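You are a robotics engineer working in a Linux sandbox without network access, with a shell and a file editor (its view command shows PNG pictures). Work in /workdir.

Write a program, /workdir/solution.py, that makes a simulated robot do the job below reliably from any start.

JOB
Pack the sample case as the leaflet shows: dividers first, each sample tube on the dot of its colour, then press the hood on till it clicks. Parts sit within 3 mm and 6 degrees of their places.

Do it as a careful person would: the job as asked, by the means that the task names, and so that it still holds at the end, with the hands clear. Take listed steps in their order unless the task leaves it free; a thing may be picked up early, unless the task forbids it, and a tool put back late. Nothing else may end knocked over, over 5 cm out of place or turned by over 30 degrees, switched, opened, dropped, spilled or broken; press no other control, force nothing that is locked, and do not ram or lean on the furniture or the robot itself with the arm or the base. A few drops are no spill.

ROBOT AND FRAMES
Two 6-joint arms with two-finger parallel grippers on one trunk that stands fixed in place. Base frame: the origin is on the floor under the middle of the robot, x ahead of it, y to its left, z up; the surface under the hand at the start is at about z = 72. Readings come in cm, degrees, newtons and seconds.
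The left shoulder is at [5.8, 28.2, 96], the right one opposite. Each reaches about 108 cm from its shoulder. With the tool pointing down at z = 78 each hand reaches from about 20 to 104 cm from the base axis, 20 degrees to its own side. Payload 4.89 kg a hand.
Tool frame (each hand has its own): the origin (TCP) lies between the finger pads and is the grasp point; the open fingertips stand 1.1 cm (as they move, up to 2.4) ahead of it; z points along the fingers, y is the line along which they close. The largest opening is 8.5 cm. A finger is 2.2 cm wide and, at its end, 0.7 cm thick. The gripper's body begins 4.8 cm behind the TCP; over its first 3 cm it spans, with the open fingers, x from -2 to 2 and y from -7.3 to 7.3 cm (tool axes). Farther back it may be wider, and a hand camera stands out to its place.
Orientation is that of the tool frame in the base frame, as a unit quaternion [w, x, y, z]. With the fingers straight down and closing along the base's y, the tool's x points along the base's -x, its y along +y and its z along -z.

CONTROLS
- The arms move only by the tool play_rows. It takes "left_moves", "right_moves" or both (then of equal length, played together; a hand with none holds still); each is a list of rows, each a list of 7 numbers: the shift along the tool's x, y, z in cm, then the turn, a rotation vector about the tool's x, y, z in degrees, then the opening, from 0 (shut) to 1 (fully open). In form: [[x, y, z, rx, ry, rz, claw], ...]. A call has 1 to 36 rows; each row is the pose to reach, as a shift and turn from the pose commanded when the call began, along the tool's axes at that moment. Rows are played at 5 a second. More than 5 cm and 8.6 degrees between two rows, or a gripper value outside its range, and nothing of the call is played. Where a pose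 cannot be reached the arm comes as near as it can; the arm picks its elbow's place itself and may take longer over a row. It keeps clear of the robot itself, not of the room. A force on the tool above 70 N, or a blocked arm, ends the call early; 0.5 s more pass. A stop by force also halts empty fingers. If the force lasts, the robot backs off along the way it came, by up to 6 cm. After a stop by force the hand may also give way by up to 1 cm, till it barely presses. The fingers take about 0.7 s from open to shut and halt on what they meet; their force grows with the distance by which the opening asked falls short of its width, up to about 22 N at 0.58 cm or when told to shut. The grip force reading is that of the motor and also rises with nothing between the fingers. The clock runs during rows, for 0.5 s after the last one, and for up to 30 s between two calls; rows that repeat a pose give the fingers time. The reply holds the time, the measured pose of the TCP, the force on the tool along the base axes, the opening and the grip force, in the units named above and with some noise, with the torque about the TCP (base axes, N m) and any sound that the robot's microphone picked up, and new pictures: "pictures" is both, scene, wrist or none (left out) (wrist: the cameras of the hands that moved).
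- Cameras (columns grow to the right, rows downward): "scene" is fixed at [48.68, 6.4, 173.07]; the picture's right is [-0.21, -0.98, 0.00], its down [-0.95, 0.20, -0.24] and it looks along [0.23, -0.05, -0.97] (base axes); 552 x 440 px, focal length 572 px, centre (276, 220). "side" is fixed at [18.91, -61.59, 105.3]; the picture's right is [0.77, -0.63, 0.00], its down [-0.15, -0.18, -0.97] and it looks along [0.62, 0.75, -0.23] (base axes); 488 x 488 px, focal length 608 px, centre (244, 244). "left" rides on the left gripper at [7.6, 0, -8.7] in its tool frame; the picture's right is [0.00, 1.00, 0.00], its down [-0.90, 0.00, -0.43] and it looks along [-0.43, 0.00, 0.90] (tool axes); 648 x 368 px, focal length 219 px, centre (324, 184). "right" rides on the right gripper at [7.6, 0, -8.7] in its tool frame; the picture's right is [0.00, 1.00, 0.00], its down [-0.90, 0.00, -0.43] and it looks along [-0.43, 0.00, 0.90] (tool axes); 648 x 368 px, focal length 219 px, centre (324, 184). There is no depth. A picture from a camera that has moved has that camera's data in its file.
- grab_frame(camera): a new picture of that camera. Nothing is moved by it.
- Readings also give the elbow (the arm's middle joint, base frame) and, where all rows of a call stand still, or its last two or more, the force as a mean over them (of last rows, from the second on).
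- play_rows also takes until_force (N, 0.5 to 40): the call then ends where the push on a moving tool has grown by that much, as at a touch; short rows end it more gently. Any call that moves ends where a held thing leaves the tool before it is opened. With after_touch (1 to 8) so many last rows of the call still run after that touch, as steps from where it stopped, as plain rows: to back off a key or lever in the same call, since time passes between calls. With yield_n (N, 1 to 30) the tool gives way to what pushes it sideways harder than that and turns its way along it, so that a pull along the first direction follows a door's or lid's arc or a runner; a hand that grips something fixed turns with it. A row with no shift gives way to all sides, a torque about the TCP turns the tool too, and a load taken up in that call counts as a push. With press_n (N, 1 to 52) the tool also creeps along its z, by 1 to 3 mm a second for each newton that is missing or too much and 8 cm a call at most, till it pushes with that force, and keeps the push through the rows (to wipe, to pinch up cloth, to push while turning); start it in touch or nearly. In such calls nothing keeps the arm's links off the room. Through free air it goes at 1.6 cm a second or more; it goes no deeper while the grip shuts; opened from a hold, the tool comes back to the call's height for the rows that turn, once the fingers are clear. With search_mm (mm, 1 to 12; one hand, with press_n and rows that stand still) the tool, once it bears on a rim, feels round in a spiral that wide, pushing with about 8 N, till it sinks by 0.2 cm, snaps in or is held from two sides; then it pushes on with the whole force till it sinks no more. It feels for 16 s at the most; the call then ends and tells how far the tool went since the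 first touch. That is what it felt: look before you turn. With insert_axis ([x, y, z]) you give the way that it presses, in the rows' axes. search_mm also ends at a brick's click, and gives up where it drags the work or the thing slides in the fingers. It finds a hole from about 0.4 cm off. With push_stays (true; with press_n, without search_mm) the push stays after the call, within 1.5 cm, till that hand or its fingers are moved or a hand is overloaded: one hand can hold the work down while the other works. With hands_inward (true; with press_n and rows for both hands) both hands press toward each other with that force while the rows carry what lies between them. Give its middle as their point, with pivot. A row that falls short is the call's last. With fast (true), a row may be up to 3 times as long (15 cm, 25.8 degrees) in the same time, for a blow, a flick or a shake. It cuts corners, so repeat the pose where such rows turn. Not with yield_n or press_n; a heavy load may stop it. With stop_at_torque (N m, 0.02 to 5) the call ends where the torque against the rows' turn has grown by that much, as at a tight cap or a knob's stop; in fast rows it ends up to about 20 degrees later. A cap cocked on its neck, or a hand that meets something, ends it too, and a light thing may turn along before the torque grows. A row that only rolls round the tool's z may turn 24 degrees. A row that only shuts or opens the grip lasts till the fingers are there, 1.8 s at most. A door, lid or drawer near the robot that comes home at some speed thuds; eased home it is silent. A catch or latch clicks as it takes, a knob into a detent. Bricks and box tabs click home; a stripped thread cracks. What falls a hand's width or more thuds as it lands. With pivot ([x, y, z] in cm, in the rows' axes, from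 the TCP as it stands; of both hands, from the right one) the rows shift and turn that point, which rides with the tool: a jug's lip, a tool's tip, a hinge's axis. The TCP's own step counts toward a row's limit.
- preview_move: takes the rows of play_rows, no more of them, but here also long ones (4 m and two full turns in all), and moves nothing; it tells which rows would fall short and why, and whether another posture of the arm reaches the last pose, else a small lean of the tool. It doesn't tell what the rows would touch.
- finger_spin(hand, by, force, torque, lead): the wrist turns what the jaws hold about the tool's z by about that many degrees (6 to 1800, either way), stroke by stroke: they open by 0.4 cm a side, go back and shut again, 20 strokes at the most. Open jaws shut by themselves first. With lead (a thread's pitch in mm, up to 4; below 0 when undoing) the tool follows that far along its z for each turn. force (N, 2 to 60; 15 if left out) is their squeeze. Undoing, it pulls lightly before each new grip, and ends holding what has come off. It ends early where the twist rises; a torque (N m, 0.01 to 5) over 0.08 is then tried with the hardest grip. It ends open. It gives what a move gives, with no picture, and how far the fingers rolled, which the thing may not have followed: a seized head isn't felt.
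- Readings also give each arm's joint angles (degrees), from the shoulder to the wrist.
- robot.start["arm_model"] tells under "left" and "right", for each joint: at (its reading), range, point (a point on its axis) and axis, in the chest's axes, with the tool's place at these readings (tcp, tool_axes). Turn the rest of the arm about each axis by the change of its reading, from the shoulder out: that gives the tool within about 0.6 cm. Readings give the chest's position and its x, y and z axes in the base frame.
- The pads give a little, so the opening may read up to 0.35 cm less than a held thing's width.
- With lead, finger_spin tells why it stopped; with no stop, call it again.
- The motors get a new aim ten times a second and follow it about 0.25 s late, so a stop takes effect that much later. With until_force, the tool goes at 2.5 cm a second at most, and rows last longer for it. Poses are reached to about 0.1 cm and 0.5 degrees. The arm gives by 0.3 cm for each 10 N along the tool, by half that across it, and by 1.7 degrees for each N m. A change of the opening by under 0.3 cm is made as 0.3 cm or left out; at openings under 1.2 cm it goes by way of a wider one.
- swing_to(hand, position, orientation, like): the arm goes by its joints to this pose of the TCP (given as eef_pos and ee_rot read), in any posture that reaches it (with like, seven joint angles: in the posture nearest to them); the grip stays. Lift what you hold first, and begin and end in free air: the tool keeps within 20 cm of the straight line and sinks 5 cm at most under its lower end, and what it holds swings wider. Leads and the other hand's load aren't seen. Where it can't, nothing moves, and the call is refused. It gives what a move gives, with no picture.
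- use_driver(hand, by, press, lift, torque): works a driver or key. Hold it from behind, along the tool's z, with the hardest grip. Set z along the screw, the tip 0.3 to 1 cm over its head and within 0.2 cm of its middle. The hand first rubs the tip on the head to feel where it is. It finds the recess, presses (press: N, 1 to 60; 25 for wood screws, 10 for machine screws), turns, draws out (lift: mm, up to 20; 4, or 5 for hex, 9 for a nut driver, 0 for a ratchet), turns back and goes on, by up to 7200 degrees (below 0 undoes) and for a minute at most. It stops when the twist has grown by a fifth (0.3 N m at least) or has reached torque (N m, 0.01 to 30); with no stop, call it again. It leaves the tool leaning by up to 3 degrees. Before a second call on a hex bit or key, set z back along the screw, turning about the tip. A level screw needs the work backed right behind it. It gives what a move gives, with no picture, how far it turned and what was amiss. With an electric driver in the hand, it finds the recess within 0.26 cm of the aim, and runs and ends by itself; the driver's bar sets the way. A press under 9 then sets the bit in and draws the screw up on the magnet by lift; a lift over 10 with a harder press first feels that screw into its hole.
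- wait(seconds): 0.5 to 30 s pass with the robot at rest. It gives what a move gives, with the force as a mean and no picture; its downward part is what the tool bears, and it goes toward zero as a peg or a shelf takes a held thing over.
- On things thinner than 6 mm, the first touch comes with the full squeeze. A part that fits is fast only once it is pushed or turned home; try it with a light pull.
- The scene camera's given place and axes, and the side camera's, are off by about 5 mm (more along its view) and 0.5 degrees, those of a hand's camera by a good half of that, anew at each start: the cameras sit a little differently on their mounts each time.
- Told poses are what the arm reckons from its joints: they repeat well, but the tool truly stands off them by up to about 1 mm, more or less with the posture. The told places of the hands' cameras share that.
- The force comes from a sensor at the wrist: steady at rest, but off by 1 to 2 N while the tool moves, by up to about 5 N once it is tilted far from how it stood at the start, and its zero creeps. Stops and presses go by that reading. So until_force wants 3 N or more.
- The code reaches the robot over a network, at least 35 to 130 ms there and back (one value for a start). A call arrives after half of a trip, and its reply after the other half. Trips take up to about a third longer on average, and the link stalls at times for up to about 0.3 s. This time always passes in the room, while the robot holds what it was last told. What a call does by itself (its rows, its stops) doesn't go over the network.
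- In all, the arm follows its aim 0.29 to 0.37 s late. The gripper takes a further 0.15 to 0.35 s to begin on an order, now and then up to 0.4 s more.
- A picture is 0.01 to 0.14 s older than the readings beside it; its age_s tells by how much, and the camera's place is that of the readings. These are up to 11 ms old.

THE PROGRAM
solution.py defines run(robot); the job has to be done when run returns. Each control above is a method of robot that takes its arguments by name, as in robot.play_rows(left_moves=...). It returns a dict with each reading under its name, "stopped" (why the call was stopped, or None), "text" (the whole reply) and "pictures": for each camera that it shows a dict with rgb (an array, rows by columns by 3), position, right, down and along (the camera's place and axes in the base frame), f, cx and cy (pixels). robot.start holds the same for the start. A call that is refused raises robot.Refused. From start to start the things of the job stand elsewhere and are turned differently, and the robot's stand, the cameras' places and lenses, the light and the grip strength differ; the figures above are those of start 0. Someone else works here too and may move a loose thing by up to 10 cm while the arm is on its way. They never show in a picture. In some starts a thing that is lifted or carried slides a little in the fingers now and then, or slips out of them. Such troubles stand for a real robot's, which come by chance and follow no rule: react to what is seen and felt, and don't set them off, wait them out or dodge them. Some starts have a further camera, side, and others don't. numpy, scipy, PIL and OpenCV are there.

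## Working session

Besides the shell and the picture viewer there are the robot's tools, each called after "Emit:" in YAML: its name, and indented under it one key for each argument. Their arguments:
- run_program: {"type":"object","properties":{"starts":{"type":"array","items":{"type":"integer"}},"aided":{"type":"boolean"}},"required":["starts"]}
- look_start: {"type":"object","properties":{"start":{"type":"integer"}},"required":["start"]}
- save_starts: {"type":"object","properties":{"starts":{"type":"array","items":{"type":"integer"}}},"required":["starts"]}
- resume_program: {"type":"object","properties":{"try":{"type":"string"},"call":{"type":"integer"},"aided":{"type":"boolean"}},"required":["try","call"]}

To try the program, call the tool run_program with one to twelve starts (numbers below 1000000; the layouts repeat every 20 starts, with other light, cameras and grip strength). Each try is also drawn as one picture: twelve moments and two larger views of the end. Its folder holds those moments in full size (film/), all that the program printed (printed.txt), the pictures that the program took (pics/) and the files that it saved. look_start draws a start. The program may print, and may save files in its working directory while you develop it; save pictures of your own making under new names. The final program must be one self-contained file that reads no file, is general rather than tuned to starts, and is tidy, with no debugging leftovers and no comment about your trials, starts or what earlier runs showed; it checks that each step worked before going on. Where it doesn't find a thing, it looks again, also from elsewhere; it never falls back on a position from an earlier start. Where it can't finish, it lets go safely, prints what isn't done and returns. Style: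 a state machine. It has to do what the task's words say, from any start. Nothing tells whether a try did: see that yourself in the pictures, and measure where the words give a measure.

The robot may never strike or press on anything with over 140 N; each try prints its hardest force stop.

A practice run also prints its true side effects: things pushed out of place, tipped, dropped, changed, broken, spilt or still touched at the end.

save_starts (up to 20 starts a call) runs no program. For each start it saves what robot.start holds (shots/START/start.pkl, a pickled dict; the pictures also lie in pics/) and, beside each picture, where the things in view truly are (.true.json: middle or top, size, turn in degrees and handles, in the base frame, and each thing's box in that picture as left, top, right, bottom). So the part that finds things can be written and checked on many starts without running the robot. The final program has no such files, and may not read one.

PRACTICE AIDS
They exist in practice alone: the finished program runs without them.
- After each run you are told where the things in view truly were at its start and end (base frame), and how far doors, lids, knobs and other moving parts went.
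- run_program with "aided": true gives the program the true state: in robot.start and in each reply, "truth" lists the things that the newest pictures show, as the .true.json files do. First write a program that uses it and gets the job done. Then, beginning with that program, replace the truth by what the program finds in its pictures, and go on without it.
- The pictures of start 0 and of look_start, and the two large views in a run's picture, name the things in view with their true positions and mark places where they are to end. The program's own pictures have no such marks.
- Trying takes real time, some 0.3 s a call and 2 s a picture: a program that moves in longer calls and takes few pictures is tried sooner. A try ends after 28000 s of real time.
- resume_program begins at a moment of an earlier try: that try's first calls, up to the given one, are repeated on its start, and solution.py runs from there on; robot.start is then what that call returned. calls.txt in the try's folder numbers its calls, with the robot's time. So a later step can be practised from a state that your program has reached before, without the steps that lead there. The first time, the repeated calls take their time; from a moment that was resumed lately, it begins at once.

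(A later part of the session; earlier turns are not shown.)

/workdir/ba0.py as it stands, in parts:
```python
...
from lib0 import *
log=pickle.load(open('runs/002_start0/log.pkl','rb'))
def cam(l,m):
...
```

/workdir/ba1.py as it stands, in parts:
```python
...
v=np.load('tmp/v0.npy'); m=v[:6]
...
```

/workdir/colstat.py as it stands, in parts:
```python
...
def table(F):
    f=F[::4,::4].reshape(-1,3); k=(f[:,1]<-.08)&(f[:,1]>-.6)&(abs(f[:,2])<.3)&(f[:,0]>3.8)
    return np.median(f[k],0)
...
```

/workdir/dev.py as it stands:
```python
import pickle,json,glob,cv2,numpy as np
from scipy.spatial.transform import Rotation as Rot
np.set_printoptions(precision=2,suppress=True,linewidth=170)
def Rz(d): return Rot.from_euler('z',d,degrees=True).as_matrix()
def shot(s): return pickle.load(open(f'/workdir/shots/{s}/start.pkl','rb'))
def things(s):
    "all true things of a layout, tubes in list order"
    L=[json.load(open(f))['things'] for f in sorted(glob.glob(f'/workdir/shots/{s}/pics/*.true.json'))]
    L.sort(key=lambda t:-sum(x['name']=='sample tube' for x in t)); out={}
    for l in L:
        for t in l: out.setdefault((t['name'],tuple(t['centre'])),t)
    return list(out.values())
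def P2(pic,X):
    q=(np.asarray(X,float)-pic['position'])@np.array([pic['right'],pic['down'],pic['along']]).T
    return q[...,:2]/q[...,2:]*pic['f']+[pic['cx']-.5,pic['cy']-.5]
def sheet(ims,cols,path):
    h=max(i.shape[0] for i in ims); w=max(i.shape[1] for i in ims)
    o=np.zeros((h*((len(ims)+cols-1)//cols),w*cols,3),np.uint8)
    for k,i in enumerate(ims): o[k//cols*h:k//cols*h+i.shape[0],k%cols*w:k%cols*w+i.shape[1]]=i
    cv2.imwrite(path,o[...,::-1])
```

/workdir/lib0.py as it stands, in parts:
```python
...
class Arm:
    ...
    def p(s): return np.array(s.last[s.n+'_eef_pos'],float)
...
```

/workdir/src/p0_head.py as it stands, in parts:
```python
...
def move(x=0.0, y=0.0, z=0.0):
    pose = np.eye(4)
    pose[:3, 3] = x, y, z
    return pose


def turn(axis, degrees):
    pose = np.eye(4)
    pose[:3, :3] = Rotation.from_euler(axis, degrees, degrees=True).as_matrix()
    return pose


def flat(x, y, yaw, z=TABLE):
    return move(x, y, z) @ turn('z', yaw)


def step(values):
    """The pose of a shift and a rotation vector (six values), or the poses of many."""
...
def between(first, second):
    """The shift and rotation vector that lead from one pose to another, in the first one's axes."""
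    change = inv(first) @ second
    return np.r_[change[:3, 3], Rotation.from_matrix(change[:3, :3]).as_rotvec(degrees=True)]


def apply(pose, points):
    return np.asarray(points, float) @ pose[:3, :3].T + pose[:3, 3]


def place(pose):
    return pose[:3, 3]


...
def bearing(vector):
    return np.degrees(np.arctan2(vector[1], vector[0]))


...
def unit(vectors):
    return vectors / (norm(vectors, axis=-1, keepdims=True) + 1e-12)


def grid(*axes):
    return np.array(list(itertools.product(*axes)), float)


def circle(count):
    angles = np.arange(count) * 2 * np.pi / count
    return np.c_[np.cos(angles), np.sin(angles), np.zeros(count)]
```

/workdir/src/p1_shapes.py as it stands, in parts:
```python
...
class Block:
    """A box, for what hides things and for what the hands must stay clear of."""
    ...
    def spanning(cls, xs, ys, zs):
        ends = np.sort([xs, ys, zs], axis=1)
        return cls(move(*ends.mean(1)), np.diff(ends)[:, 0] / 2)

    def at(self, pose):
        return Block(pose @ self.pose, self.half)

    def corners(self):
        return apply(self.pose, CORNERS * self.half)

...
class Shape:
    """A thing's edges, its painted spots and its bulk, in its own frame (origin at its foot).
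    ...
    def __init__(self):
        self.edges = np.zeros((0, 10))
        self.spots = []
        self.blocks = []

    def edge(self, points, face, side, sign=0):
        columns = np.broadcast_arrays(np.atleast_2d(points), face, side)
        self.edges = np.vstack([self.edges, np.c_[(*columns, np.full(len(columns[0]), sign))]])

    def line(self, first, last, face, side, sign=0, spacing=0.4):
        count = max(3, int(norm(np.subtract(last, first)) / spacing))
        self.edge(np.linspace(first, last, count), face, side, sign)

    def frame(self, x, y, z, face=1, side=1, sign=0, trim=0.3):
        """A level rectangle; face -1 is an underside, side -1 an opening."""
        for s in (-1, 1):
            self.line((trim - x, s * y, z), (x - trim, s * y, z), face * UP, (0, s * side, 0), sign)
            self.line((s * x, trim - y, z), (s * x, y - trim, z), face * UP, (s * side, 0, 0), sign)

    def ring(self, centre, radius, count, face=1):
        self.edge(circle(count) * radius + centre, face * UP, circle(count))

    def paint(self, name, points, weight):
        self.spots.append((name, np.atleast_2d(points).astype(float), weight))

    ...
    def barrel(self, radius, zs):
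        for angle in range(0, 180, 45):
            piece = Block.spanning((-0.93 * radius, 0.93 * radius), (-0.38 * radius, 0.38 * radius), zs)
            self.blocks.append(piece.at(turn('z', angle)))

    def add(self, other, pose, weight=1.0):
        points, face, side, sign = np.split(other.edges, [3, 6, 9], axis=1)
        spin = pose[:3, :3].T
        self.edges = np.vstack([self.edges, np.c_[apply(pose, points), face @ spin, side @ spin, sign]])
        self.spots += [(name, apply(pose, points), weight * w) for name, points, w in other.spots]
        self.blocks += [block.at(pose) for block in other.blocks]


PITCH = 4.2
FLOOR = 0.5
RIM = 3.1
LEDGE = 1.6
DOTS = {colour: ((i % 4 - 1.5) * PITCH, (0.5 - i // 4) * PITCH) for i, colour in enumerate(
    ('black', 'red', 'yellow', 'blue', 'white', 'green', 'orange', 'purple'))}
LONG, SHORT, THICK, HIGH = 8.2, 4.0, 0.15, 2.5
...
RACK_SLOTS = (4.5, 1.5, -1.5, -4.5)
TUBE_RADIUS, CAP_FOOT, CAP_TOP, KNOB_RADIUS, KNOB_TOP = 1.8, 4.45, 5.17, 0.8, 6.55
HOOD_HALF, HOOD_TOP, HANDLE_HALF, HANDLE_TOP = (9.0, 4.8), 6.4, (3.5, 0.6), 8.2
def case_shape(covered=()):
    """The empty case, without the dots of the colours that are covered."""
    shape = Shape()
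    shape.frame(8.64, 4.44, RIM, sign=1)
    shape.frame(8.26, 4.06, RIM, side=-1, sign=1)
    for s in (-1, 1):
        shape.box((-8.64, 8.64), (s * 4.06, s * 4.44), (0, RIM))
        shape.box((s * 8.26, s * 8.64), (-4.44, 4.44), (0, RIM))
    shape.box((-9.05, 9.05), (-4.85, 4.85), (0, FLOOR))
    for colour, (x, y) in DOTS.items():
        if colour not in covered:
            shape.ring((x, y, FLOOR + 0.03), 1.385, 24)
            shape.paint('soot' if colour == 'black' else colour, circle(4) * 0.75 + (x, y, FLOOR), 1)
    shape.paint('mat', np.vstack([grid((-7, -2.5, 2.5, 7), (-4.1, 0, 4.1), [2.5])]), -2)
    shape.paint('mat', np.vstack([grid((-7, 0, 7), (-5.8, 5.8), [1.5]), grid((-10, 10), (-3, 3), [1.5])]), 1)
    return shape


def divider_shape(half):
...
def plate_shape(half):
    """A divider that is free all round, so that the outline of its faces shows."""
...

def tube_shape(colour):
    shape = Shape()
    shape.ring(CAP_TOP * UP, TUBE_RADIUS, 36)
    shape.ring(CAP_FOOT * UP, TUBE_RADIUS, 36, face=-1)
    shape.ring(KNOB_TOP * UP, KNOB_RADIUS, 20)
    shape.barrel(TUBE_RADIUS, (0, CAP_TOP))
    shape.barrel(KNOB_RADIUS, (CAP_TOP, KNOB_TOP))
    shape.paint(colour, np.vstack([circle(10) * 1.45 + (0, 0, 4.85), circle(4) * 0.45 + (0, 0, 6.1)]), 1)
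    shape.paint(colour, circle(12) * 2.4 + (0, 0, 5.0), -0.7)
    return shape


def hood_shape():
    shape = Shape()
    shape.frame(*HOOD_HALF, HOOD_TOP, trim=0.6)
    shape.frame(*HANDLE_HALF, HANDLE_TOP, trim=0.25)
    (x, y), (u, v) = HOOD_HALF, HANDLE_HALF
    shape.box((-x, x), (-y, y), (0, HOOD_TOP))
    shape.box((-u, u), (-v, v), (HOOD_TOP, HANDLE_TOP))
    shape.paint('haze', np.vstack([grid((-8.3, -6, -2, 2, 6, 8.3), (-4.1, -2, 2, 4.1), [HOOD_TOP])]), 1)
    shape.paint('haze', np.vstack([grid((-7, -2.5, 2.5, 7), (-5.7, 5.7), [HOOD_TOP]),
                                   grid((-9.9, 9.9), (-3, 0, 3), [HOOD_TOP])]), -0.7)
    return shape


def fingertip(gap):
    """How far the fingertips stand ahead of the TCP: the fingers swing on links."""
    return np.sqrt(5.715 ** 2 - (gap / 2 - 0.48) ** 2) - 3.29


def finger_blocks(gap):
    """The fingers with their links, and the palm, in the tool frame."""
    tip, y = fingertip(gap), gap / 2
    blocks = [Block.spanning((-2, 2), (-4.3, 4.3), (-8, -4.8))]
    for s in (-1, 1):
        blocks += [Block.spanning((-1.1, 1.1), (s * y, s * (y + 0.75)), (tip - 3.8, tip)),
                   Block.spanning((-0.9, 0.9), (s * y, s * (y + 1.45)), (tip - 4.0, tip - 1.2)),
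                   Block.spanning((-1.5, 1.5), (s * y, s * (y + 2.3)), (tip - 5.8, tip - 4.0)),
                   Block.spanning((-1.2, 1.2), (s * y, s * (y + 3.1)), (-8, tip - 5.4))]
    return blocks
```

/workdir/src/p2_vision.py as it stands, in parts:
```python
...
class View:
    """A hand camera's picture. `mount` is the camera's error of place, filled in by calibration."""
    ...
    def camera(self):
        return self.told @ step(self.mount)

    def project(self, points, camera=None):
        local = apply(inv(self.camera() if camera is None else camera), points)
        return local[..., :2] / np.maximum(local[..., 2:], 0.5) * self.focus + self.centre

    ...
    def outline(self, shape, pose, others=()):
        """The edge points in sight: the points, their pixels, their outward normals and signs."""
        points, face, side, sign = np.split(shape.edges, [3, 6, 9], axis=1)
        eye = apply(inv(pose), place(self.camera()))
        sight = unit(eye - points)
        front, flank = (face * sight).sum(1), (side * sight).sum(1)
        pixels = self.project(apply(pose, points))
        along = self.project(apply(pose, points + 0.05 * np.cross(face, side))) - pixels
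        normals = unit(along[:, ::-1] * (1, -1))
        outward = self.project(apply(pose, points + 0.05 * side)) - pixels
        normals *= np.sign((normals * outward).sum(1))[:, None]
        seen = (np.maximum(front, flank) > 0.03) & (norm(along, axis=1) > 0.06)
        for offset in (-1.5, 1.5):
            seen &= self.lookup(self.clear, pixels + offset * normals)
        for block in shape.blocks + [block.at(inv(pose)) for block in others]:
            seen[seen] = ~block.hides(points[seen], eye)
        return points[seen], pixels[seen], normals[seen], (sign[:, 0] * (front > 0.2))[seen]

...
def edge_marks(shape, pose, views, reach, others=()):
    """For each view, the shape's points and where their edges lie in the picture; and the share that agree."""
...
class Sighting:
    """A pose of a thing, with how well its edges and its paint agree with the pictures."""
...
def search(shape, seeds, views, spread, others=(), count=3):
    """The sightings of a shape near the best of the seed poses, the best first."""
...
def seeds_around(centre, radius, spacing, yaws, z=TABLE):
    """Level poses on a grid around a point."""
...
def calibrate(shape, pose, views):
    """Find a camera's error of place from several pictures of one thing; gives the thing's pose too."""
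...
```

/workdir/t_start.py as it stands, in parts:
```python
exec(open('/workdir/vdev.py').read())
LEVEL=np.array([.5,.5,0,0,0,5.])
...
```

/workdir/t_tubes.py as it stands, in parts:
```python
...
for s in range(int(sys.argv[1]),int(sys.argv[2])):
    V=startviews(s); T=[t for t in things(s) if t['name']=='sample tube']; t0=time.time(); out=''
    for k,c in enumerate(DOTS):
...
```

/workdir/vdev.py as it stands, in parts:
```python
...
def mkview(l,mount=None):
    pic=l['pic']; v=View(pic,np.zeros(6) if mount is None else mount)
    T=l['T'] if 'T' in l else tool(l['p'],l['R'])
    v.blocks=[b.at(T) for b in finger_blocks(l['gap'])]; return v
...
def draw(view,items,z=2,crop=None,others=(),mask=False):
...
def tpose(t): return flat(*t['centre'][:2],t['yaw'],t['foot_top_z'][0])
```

View /workdir/tmp/a.png

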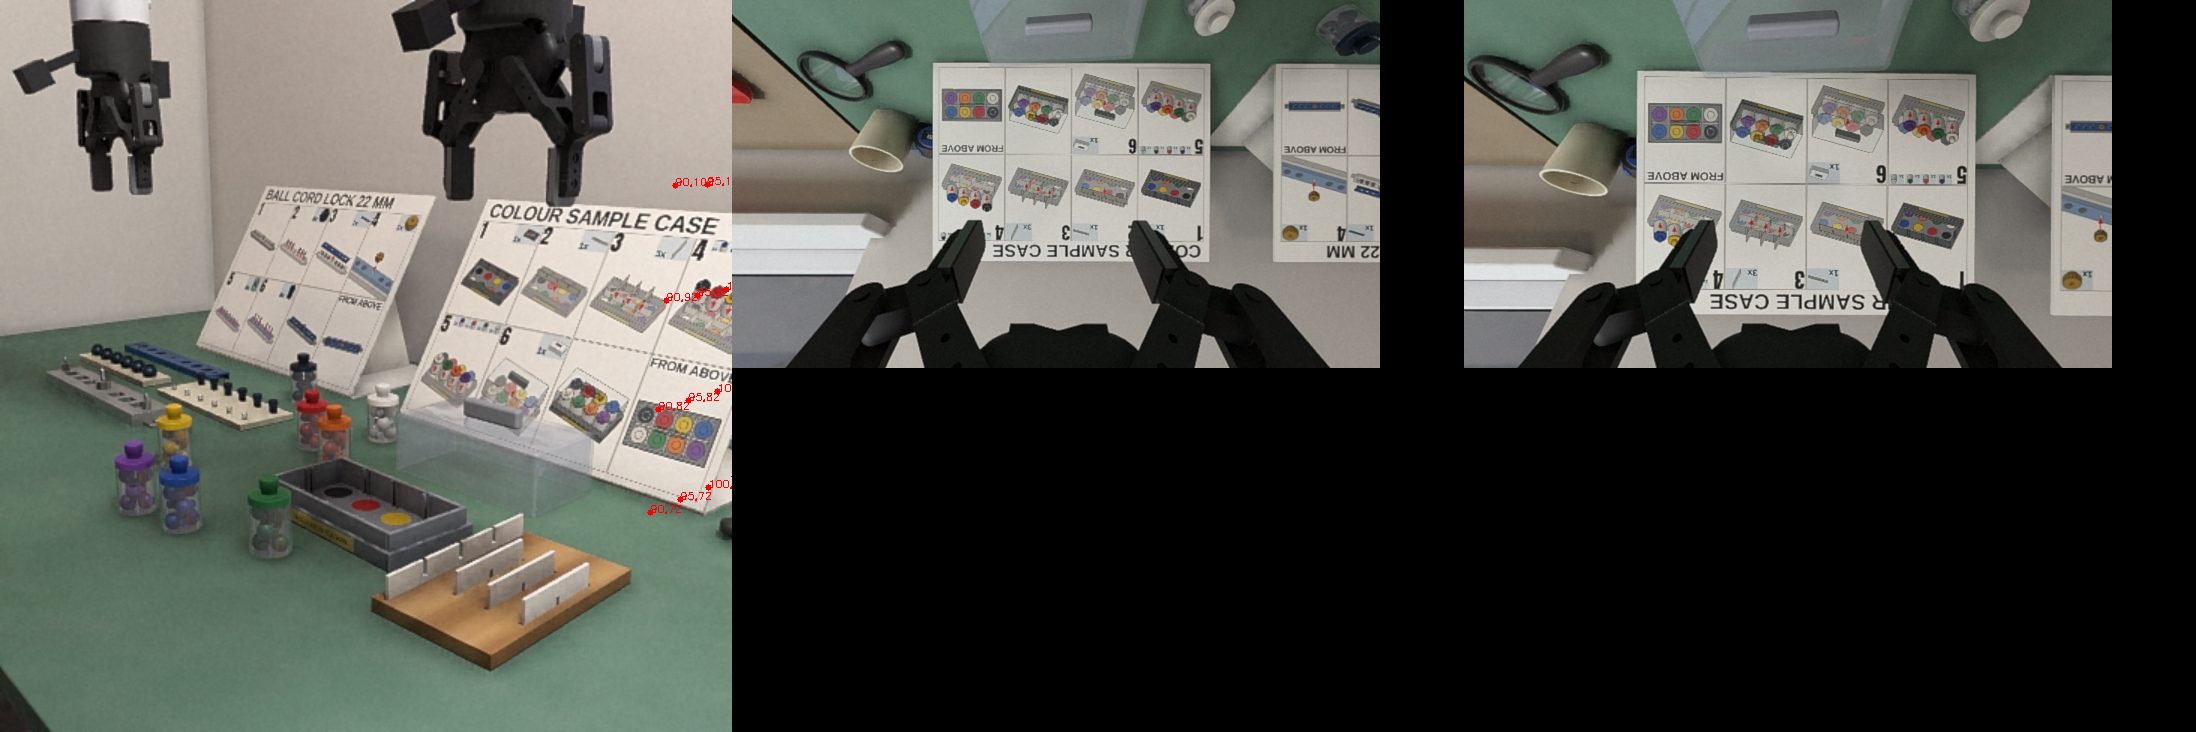

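```bash
cd /workdir && python - <<'EOF'
s=open('src/p1_shapes.py').read()
s=s.replace("""        self.spots = []
        self.blocks = []
""","""        self.spots = []
        self.blocks = []
        self.flanks = []

    def edges_from(self, eye):
        \"\"\"The edges, with the outlines that the round parts have from that point.\"\"\"
        edges = [self.edges]
        distance = np.hypot(*eye[:2])
        for radius, low, high in self.flanks:
            if distance > 2.5 * radius:
                for s in (-1, 1):
                    side = turn('z', bearing(eye) + s * np.degrees(np.arccos(radius / distance)))[:3, 0]
                    face = unit(np.cross(UP, side)) * -s
                    edges += [[*(radius * side + z * UP), *face, *side, 0] for z in np.arange(low, high, 0.2)]
        return np.vstack(edges)
""")
s=s.replace("""    shape.barrel(TUBE_RADIUS, (0, CAP_TOP))
""","""    shape.flanks = [(GLASS_RADIUS, 0.5, CAP_FOOT - 0.2), (TUBE_RADIUS, CAP_FOOT + 0.15, CAP_TOP - 0.1),
                    (KNOB_RADIUS, CAP_TOP + 0.2, KNOB_TOP - 0.15)]
    shape.ring(0 * UP, GLASS_RADIUS, 24, face=-1)
    shape.barrel(GLASS_RADIUS, (0, CAP_FOOT))
    shape.barrel(TUBE_RADIUS, (CAP_FOOT, CAP_TOP))
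""").replace("TUBE_RADIUS, CAP_FOOT, CAP_TOP, KNOB_RADIUS, KNOB_TOP = 1.8, 4.45, 5.17, 0.8, 6.55","GLASS_RADIUS, TUBE_RADIUS, KNOB_RADIUS = 1.7, 1.8, 0.8\nCAP_FOOT, CAP_TOP, KNOB_TOP = 4.45, 5.17, 6.55")
open('src/p1_shapes.py','w').write(s)
s=open('src/p2_vision.py').read()
s=s.replace("""        points, face, side, sign = np.split(shape.edges, [3, 6, 9], axis=1)
        eye = apply(inv(pose), place(self.camera()))
""","""        eye = apply(inv(pose), place(self.camera()))
        points, face, side, sign = np.split(shape.edges_from(eye), [3, 6, 9], axis=1)
""")
open('src/p2_vision.py','w').write(s)
exec(open('/workdir/vdev.py').read())
L=pickle.load(open('runs/002_start0/log.pkl','rb'))
m=np.zeros(6); V=[mkview(l,m) for l in L[3:10]]
cs=case_shape(); t0=time.time()
f=search(cs,seeds_around(np.array([68,0]),5,.8,range(0,360,9)),V[:1],np.array([.5,.5,0,0,0,5.]))[0]
T,q=calibrate(cs,f.pose,V); print(m,place(T),bearing(T[:,0]),q,time.time()-t0)
V=[mkview(l,m) for l in L]
ims=[]
TT=[t for t in things(0) if t['name']=='sample tube']
for c,k in (('green',5),('orange',6),('red',1)):
    sh=tube_shape(c); s=Sighting(sh,tpose(TT[k]),V[3:10],np.array([.3,.3,0,0,0,0])); print(c,place(s.pose),TT[k]['centre'],s.edges,s.paint)
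    sz=[(norm(place(v.camera())-place(s.pose)),i) for i,v in enumerate(V) if len(v.outline(sh,s.pose)[0])>70]
    for _,i in sorted(sz)[:4]: ims.append(draw(V[i],[(sh,s.pose)],3.2,(140,120)))
sheet(ims,4,'tmp/a.png')
EOF
```

```text
[-0.06  0.02 -0.73  0.43  0.2  -0.2 ] [67.81 -1.93 71.99] -89.46701083035855 0.9386666666666666 0.8163003921508789
green [58.02 -1.54 72.  ] [58.0, -1.6, 75.3] 0.7528735632183908 0.8927939390032095
orange [75.08 11.75 72.  ] [75.0, 11.7, 75.3] 0.6648501362397821 0.33456926174363955
red [76.93 18.26 72.  ] [76.9, 18.2, 75.3] 0.6102292768959435 0.54397989599235
```

View /workdir/tmp/a.png

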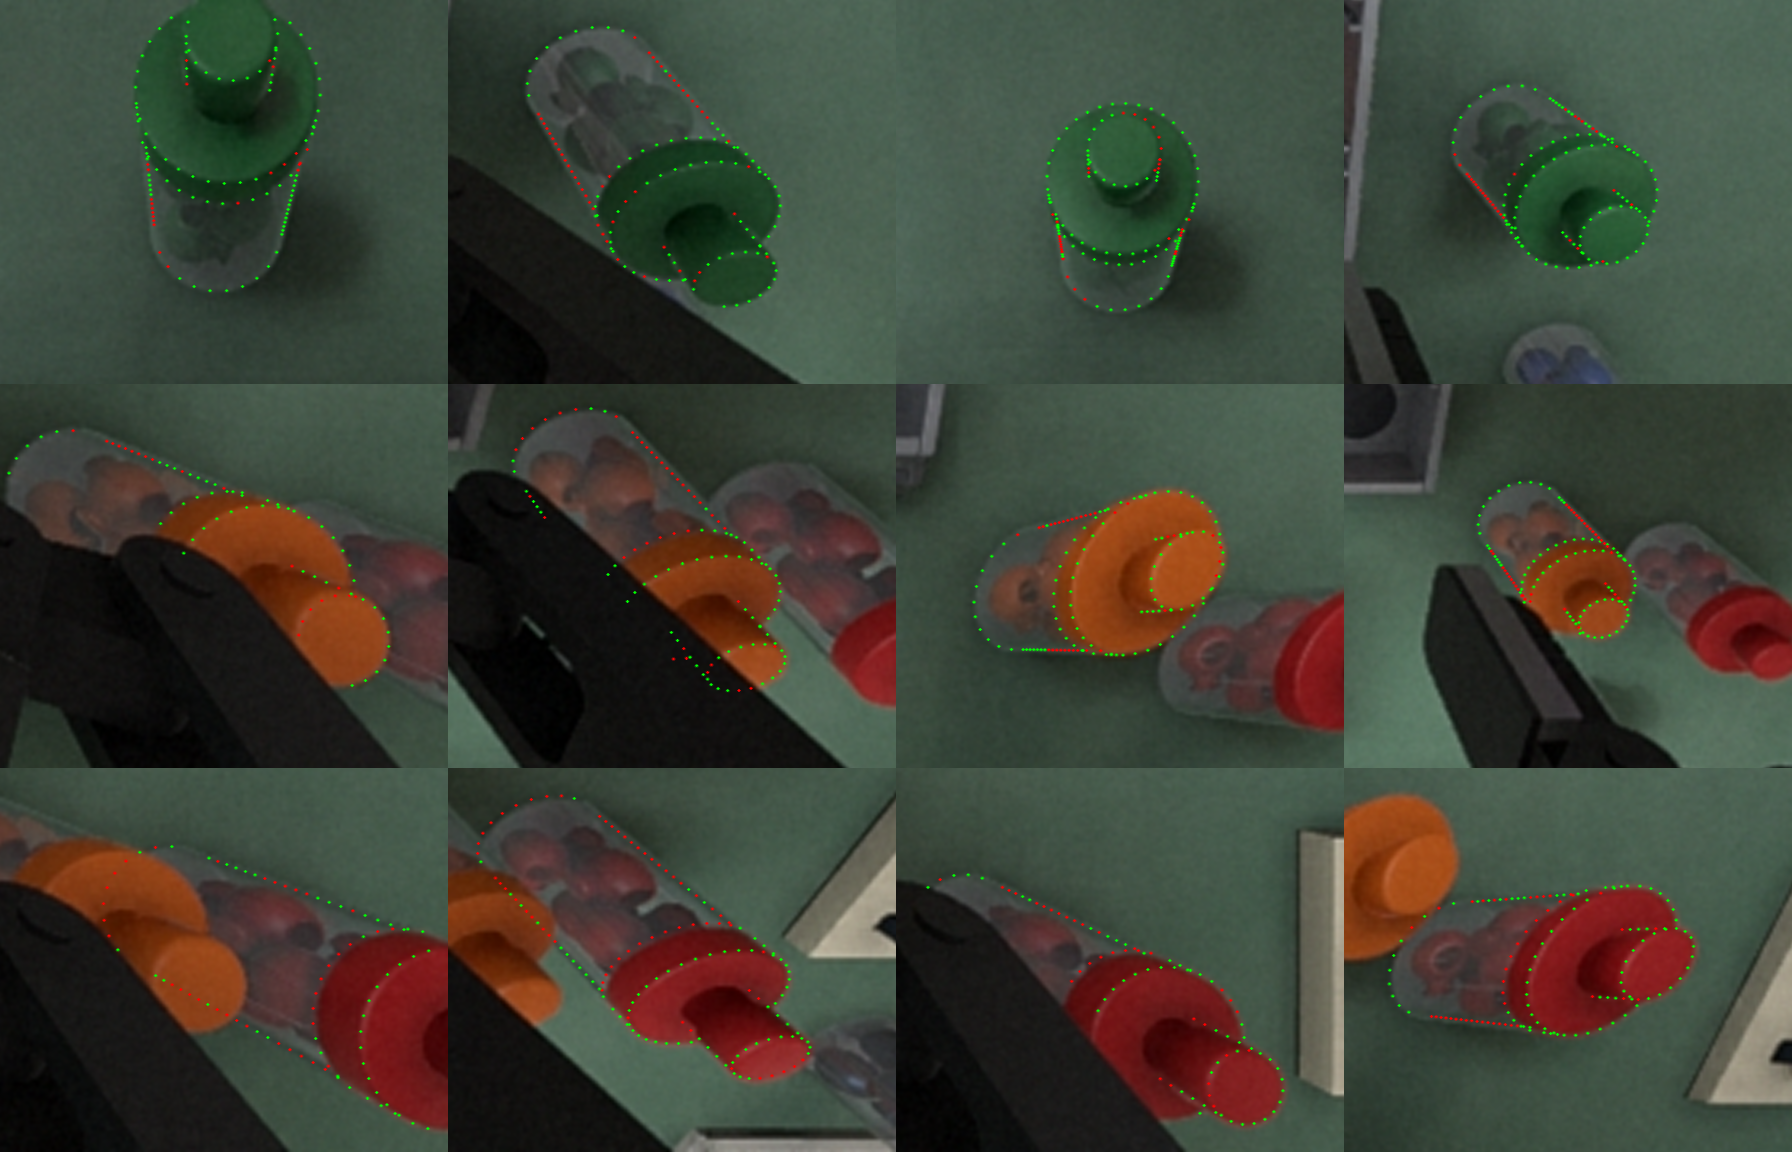

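```bash
cd /workdir && sed -i 's/Block.spanning((-1.2, 1.2), (s \* y, s \* (y + 3.1)), (-8, tip - 5.4))/Block.spanning((-1.5, 1.5), (s * y, s * (y + 3.2)), (-8, tip - 5.0))/' src/p1_shapes.py && cat > fitdims.py <<'EOF'
def fitdims(make,d0,items,free=np.array([1,1,0,0,0,0.])):
    "items: list of (pose,views); make(d)->shape with a constant number of edges"
    d=np.array(d0,float); poses=[p for p,_ in items]; fr=np.flatnonzero(free)
    for reach in (2.5,2,1.5,1.5):
        obs=[]
        for k,(pose,(_,views)) in enumerate(zip(poses,items)):
            sh=make(d)
            for v in views:
                eye=apply(inv(pose),place(v.camera())); E=sh.edges_from(eye)[:,:3]
                J=np.stack([(make(d+e*1e-4).edges_from(eye)[:,:3]-E)/1e-4 for e in np.eye(len(d))],-1)
                mk,_=edge_marks(sh,pose,[v],reach)
                if mk:
                    _,pts,pix,nn=mk[0]; idx=[norm(E-p,axis=1).argmin() for p in pts]; obs.append((k,v,v.camera(),pts,J[idx],pix,nn))
        def f(x):
            P=[p@step(np.eye(6)[fr].T@x[len(d)+k*len(fr):len(d)+(k+1)*len(fr)]) for k,p in enumerate(poses)]
            return np.concatenate([((v.project(apply(P[k],pts+J@x[:len(d)]),c)-pix)*nn).sum(1) for k,v,c,pts,J,pix,nn in obs]+[x*.3])
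        x=least_squares(f,np.zeros(len(d)+len(fr)*len(poses)),loss='cauchy',f_scale=.4).x
        poses=[p@step(np.eye(6)[fr].T@x[len(d)+k*len(fr):len(d)+(k+1)*len(fr)]) for k,p in enumerate(poses)]; d+=x[:len(d)]
    return d,poses
EOF
python - <<'EOF'
exec(open('/workdir/vdev.py').read()); exec(open('fitdims.py').read()); np.set_printoptions(precision=3)
L=pickle.load(open('runs/002_start0/log.pkl','rb'))
m=np.array([-0.06,0.02,-0.73,0.43,0.2,-0.2]); V=[mkview(l,m) for l in L]
TT=[t for t in things(0) if t['name']=='sample tube']
def make(d):
    global GLASS_RADIUS,TUBE_RADIUS,KNOB_RADIUS,CAP_FOOT,CAP_TOP,KNOB_TOP
    GLASS_RADIUS,TUBE_RADIUS,KNOB_RADIUS,CAP_FOOT,CAP_TOP,KNOB_TOP=d
    return tube_shape('red')
print(fitdims(make,[1.771,1.801,.801,4.413,5.177,6.571],[(tpose(TT[k]),V[3:]) for k in (5,6,1,3,2,7)])[0])
EOF
```

```text
[1.794 1.783 0.813 4.517 5.159 6.542]
```

```bash
cd /workdir && python - <<'EOF'
s=open('src/p1_shapes.py').read()
s=s.replace("GLASS_RADIUS, TUBE_RADIUS, KNOB_RADIUS = 1.7, 1.8, 0.8\nCAP_FOOT, CAP_TOP, KNOB_TOP = 4.45, 5.17, 6.55","TUBE_RADIUS, KNOB_RADIUS, CAP_FOOT, CAP_TOP, KNOB_TOP = 1.79, 0.8, 4.52, 5.16, 6.55")
a=s.index("def tube_shape"); b=s.index("def hood_shape")
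s=s[:a]+'''def tube_shape(colour, lying=False):
    """A tube; a lying one is taken to have its x upward."""
    shape = Shape()
    shape.ring(0 * UP, TUBE_RADIUS, 24, face=-1)
    shape.ring(CAP_FOOT * UP, TUBE_RADIUS, 36, face=-1)
    shape.ring(CAP_TOP * UP, TUBE_RADIUS, 36)
    shape.ring(KNOB_TOP * UP, KNOB_RADIUS, 20)
    shape.flanks = [(TUBE_RADIUS, 0.4, CAP_TOP - 0.1), (KNOB_RADIUS, CAP_TOP + 0.2, KNOB_TOP - 0.15)]
    shape.barrel(TUBE_RADIUS, (0, CAP_TOP))
    shape.barrel(KNOB_RADIUS, (CAP_TOP, KNOB_TOP))
    shape.paint(colour, np.vstack([circle(10) * 1.45 + (0, 0, 4.85), circle(4) * 0.45 + (0, 0, 6.1)]), 1)
    if lying:
        beside = np.vstack([grid([0], (-1.6, 1.6), [6.4]), grid([0], (-2.4, 2.4), [4.8]), [(0, 0, 7.4)]])
        shape.paint(colour, beside, -0.7)
        shape.paint('mat', grid([0], (-0.8, 0.8), (1, 2, 3)), -0.5)
    else:
        shape.paint(colour, circle(12) * 2.4 + (0, 0, 5.0), -0.7)
    return shape


'''+s[b:]
s=s.replace("np.arange(low, high, 0.2)","np.arange(low, high, 0.25)")
s=s.replace("np.vstack([grid((-8.3, -6, -2, 2, 6, 8.3), (-4.1, -2, 2, 4.1), [HOOD_TOP])])","grid((-8.3, -6, -2, 2, 6, 8.3), (-4.1, -2, 2, 4.1), [HOOD_TOP])")
s=s.replace("np.vstack([grid((-7, -2.5, 2.5, 7), (-4.1, 0, 4.1), [2.5])])","grid((-7, -2.5, 2.5, 7), (-4.1, 0, 4.1), [2.5])")
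s+='''WRIST = [Block.spanning((-4.2, 4.2), (-4.2, 4.2), (-18, -8)),
         Block.spanning((-6, 6), (-6, 6), (-30, -18)),
         Block.spanning((3, 10), (-2, 2), (-13, -7))]


'''
open('src/p1_shapes.py','w').write(s)
EOF
cat > src/p3_hands.py <<'EOF'
# ---------------------------------------------------------------- hands

FULL_OPENING = 8.5
CLEAR_HEIGHT = TABLE + 9.5
DOWN = np.diag([-1.0, 1.0, -1.0, 1.0])
LENS = (7.6, 0.0, -8.7)


class Trouble(Exception):
    """A step did not work as it should."""


def hand_blocks(tool, gap):
    return [block.at(tool) for block in finger_blocks(gap) + WRIST]


def lowest(blocks):
    return min(block.corners()[:, 2].min() for block in blocks)


def room(blocks, others):
    """The least gap between two sets of boxes, where they are near each other."""
    gaps = [one.gap(other) for one in blocks for other in others
            if norm(place(one.pose) - place(other.pose)) < norm(one.half) + norm(other.half) + 3]
    return min(gaps + [3.0])


def raised(pose, height):
    return move(z=height) @ pose


class Rig:
    """The robot with its two hands and its latest readings."""

    def __init__(self, robot):
        self.robot, self.reply = robot, robot.start
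        self.hands = [Hand(self, 'left', 1), Hand(self, 'right', -1)]
        self.hands[0].other, self.hands[1].other = self.hands[::-1]
        self.clicks = 0

    def play(self, **arguments):
        try:
            self.reply = self.robot.play_rows(**arguments)
        except self.robot.Refused as refusal:
            raise Trouble(f'a move was refused: {refusal}') from refusal
        self.clicks += 'click' in self.reply['text']
        return self.reply


class Hand:
    def __init__(self, rig, name, side):
        self.rig, self.name, self.side = rig, name, side
        self.other = None
        self.mount = np.zeros(6)
        self.aim, self.opening = self.pose, min(self.gap, FULL_OPENING)
        self.home = flat(48, 42 * side, 0, TABLE + 28) @ DOWN
        self.base = np.add(rig.reply['chest position'], rig.reply['arm_model'][name]['point'][0])

    def read(self, key):
        return self.rig.reply[f'{self.name}_{key}']

    @property
    def pose(self):
        w, x, y, z = self.read('ee_rot')
        pose = move(*self.read('eef_pos'))
        pose[:3, :3] = Rotation.from_quat([x, y, z, w]).as_matrix()
        return pose

    @property
    def gap(self):
        return max(self.read('finger_gap'), 0.0)

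    def posture(self, tool):
        """How far the arm is stretched at a pose, how far its wrist is rolled and how far it is bent aside."""
        wrist = apply(tool, (0, 0, -24.2)) - self.base
        radius = max(np.hypot(*wrist[:2]), 14.0)
        heading = np.radians(bearing(wrist)) + self.side * np.arcsin(13.4 / radius)
        ahead = np.array([np.cos(heading), np.sin(heading), 0])
        across = np.array([-ahead[1], ahead[0], 0])
        link = unit(np.cross(tool[:3, 2], across))
        joint = wrist - 10 * link
        roll = np.degrees(np.arctan2(link @ tool[:3, 1], -link @ tool[:3, 0]))
        return np.hypot(joint @ ahead, joint[2]), roll, np.degrees(np.arcsin(across @ tool[:3, 2]))

    def effort(self, tool):
        """How awkward a pose is for this arm; infinite where it is out of reach."""
        stretch, roll, aside = self.posture(tool)
        if not 24 < stretch < 80.3 or abs(roll) > 160 or abs(aside) > 68:
            return np.inf
        return (max(stretch - 72, 0) / 6) ** 2 + (roll / 90) ** 2 + (max(-self.side * tool[1, 3], 0) / 20) ** 2

    def go(self, target=None, opening=None, pace=4.0, hold=0, **options):
        """Move straight to a pose, `pace` cm a row. Tells whether a touch ended the move."""
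        self.opening = self.opening if opening is None else opening
        way = np.zeros(6) if target is None else between(self.aim, target)
        count = int(np.clip(np.ceil(max(norm(way[:3]) / pace, norm(way[3:]) / 8)), 1, 36 - hold))
        rows = [[*(way * min(row / count, 1)).tolist(), self.opening / FULL_OPENING]
                for row in range(1, count + hold + 1)]
        stopped = self.rig.play(**{f'{self.name}_moves': rows}, **options)['stopped']
        self.aim = self.aim @ step(way)
        error = between(self.aim, self.pose)
        astray = norm(error[:3]) > 1.0 or norm(error[3:]) > 4
        if stopped or astray or 'press_n' in options:
            self.aim = self.pose
        elif target is not None:
            self.aim = self.aim @ step(0.3 * error)
        if stopped and 'held thing' in stopped:
            raise Trouble('it slipped out of the fingers')
        if (stopped or astray) and not {'until_force', 'press_n'} & set(options):
            raise Trouble(f'the {self.name} hand did not get there: {stopped}')
        return bool(stopped or astray)

    def feel(self, target, force=4.0, pace=0.5, **options):
        """Move slowly to a pose; tells whether something was met on the way."""
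        return self.go(target, pace=pace, until_force=force, **options)

    def grip(self, opening):
        self.go(opening=opening, hold=3)

    def rise(self, load=(), pace=2.0):
        """Go straight up till the hand and its load are above everything on the table."""
        missing = CLEAR_HEIGHT - lowest(hand_blocks(self.aim, self.gap) + [block.at(self.aim) for block in load])
        if missing > 0.6:
            self.go(raised(self.aim, missing), pace=pace)

    def travel(self, target, opening=None, pace=4.0, **options):
        """Move through free air, turning the wrist the way that keeps it within its range."""
        if abs(self.posture(target)[1] - self.posture(self.aim)[1]) > 150:
            ends = [pose @ turn('z', self.posture(pose)[1] * -1) for pose in (self.aim, target)]
            self.go(ends[0] @ step(between(*ends) / 2), opening, pace)
        self.go(target, opening, pace, **options)

    def park(self):
        if norm(between(self.aim, self.home)) > 2:
            self.rise()
            self.travel(self.home)

    def view(self, picture):
        return View(picture, self.mount, [block.at(self.pose) for block in finger_blocks(self.gap)]
                    + hand_blocks(self.other.pose, self.other.gap))

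    def look(self, target=None, opening=None, pace=4.0):
        """A picture from a pose, taken at rest."""
        if target is None:
            return self.view(self.rig.robot.grab_frame(camera=self.name)['pictures'][self.name])
        self.travel(target, opening, pace, hold=2, pictures='wrist')
        return self.view(self.rig.reply['pictures'][self.name])

    def viewpoint(self, point, distance, yaw=0.0, pitch=0.0, roll=0.0):
        """A pose within reach from which the camera sees a point clear of the fingers."""
        outward = bearing(np.subtract(point, self.base))
        stand = turn('z', yaw) @ DOWN @ turn('yx', (pitch, roll)) @ move(0.22 * distance - LENS[0], 0, -distance - LENS[2])
        for lean in range(0, 56, 5):
            tool = flat(*point[:2], outward, point[2]) @ turn('y', -lean) @ turn('z', -10 * self.side) @ stand
            tool = raised(tool, max(CLEAR_HEIGHT - lowest(hand_blocks(tool, FULL_OPENING)), 0))
            if self.posture(tool)[0] < 78 and np.isfinite(self.effort(tool)):
                return tool
        raise Trouble(f'the {self.name} hand finds no place to look from')


EOF
cat > src/p4_parts.py <<'EOF'
# ---------------------------------------------------------------- parts

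LEVEL = np.array([0.5, 0.5, 0, 0, 0, 4.0])


def grip_pose(point, yaw, lean, width):
    """The tool from above with its shut fingertips at a point, leaning about the closing line."""
    slope = np.sin(np.radians(lean))
    tips = flat(*point[:2], yaw, point[2]) @ move(-1.2 * slope, 0, 1.1 * abs(slope))
    return tips @ DOWN @ turn('y', lean) @ move(z=-fingertip(width))


class Part:
    """A thing to pack. `seat` is its place in the case's frame, `pose` where it was last seen."""

    def __init__(self, name, seat):
        self.name, self.seat = name, seat
        self.pose = None
        self.packed = False
        self.failures = 0

    def seats(self, case):
        """The poses in which the part is rightly in the case."""
        return [case @ self.seat @ turn('z', yaw) for yaw in self.twins]

    def middle(self, pose=None):
        return apply(self.pose if pose is None else pose, self.height / 2 * UP)

    def blocks(self):
        return [] if self.pose is None else [block.at(self.pose) for block in self.shape.blocks]


class Divider(Part):
    width, opening, height, twins = 2 * THICK, 1.8, HIGH, (0, 180)
    entry = hover = RIM - FLOOR
    play = np.array([0.3, 0.15, 0.25, 3, 3, 2])

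    def __init__(self, name, half, seat):
        super().__init__(name, seat)
        self.half = half
        self.shape = divider_shape(half)
        self.held_shape = plate_shape(half)
        self.held_shape.edges = np.vstack([self.shape.edges, self.held_shape.edges[self.held_shape.edges[:, 2] < HIGH]])

    def grips(self):
        """A short divider is taken beside its middle, where the long one will cross it."""
        offset = 0.0 if self.half == LONG else 2.05
        return [turn('z', yaw) @ grip_pose((offset, 0, 1.0), 0, lean, self.width)
                for yaw in self.twins for lean in (0, -12, 12, -24, 24)]


class Tube(Part):
    width, opening, height, twins = 2 * KNOB_RADIUS, 3.4, KNOB_TOP, range(0, 360, 15)
    entry, hover = RIM - FLOOR, KNOB_TOP
    play = np.array([0.4, 0.4, 0.2, 1.5, 1.5, 0])

    def __init__(self, colour):
        super().__init__(f'{colour} tube', move(*DOTS[colour], FLOOR))
        self.colour = colour
        self.shape = self.held_shape = tube_shape(colour)

    def grips(self):
        return [grip_pose((0, 0, CAP_TOP + 0.2), yaw, lean, self.width)
                for yaw in self.twins for lean in (0, -8, -16, -24, -32)]


class Hood(Part):
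    width, opening, height, twins = 2 * HANDLE_HALF[1], 4.0, HANDLE_TOP, (0, 180)
    entry, hover = RIM - LEDGE, FLOOR + KNOB_TOP - LEDGE
    play = np.array([0.5, 0.5, 0.1, 0.3, 0.3, 3])

    def __init__(self):
        super().__init__('hood', move(z=LEDGE))
        self.shape = self.held_shape = hood_shape()

    def grips(self):
        return [grip_pose((0, 0, HOOD_TOP + 0.2), yaw, lean, self.width)
                for yaw in self.twins for lean in (0, -10, 10, -20, 20, -30, 30, -40, 40)]


def packing_list():
    """The parts in the leaflet's order."""
    parts = [Divider('long divider', LONG, move(z=FLOOR))]
    parts += [Divider(f'{name} short divider', SHORT, flat(x, 0, 90, FLOOR))
              for name, x in (('first', -PITCH), ('second', 0), ('third', PITCH))]
    parts += [Tube(colour) for colour in ('black', 'red', 'yellow', 'blue', 'purple', 'orange', 'green', 'white')]
    return parts + [Hood()]


EOF
python - <<'EOF'
exec(open('/workdir/vdev.py').read())
for f in ('p3_hands','p4_parts'): exec(open(f'/workdir/src/{f}.py').read())
class R: start=shot(0)
rig=Rig(R)
for h in rig.hands:
    print(h.base,h.posture(h.pose),h.read('joint angles'),h.posture(h.pose@turn('z',30)),h.posture(turn('x',0)@h.pose@turn('x',30)))
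    print(h.viewpoint(np.array([70,0,72.5]),20))
T=grip_pose((0,0,5.36),0,-24,1.6); print(T, lowest([b.at(T) for b in finger_blocks(1.6)]), apply(T,(0,0,fingertip(1.6))))
print(fingertip(0),fingertip(8.5))
EOF
```

```text
[ 5.99 41.99 96.  ] (np.float64(53.42309706443435), np.float64(-0.8138482467468721), np.float64(0.0)) [0.8, 9.5, 0.0, 98.5, 108.0, 90.0, 0.8] (np.float64(53.42309706443435), np.float64(29.186151753253124), np.float64(0.0)) (np.float64(50.82376945889415), np.float64(13.945516922758246), np.float64(-29.26335158154744))
[[-0.73  0.69  0.   72.33]
 [ 0.69  0.73  0.   -2.19]
 [ 0.    0.   -1.   83.8 ]
 [ 0.    0.    0.    1.  ]]
[  5.99 -42.01  96.  ] (np.float64(61.953811195070024), np.float64(9.112691943019216), np.float64(-0.01814866099562937)) [9.1, 21.6, 0.0, 81.4, 103.1, 90.0, 9.1] (np.float64(61.953811195070024), np.float64(39.11269194301921), np.float64(-0.01814866099562937)) (np.float64(66.19232332617264), np.float64(21.948610204018166), np.float64(-28.207632310160772))
[[-0.73 -0.69  0.   72.33]
 [-0.69  0.73  0.    2.19]
 [ 0.    0.   -1.   83.8 ]
 [ 0.    0.    0.    1.  ]]
[[-0.91  0.    0.41 -0.49]
 [ 0.    1.    0.    0.  ]
 [-0.41  0.   -0.91  8.01]
 [ 0.    0.    0.    1.  ]] 5.359999999999999 [0.49 0.   5.81]
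2.404806844836794 1.0051513360998126
```

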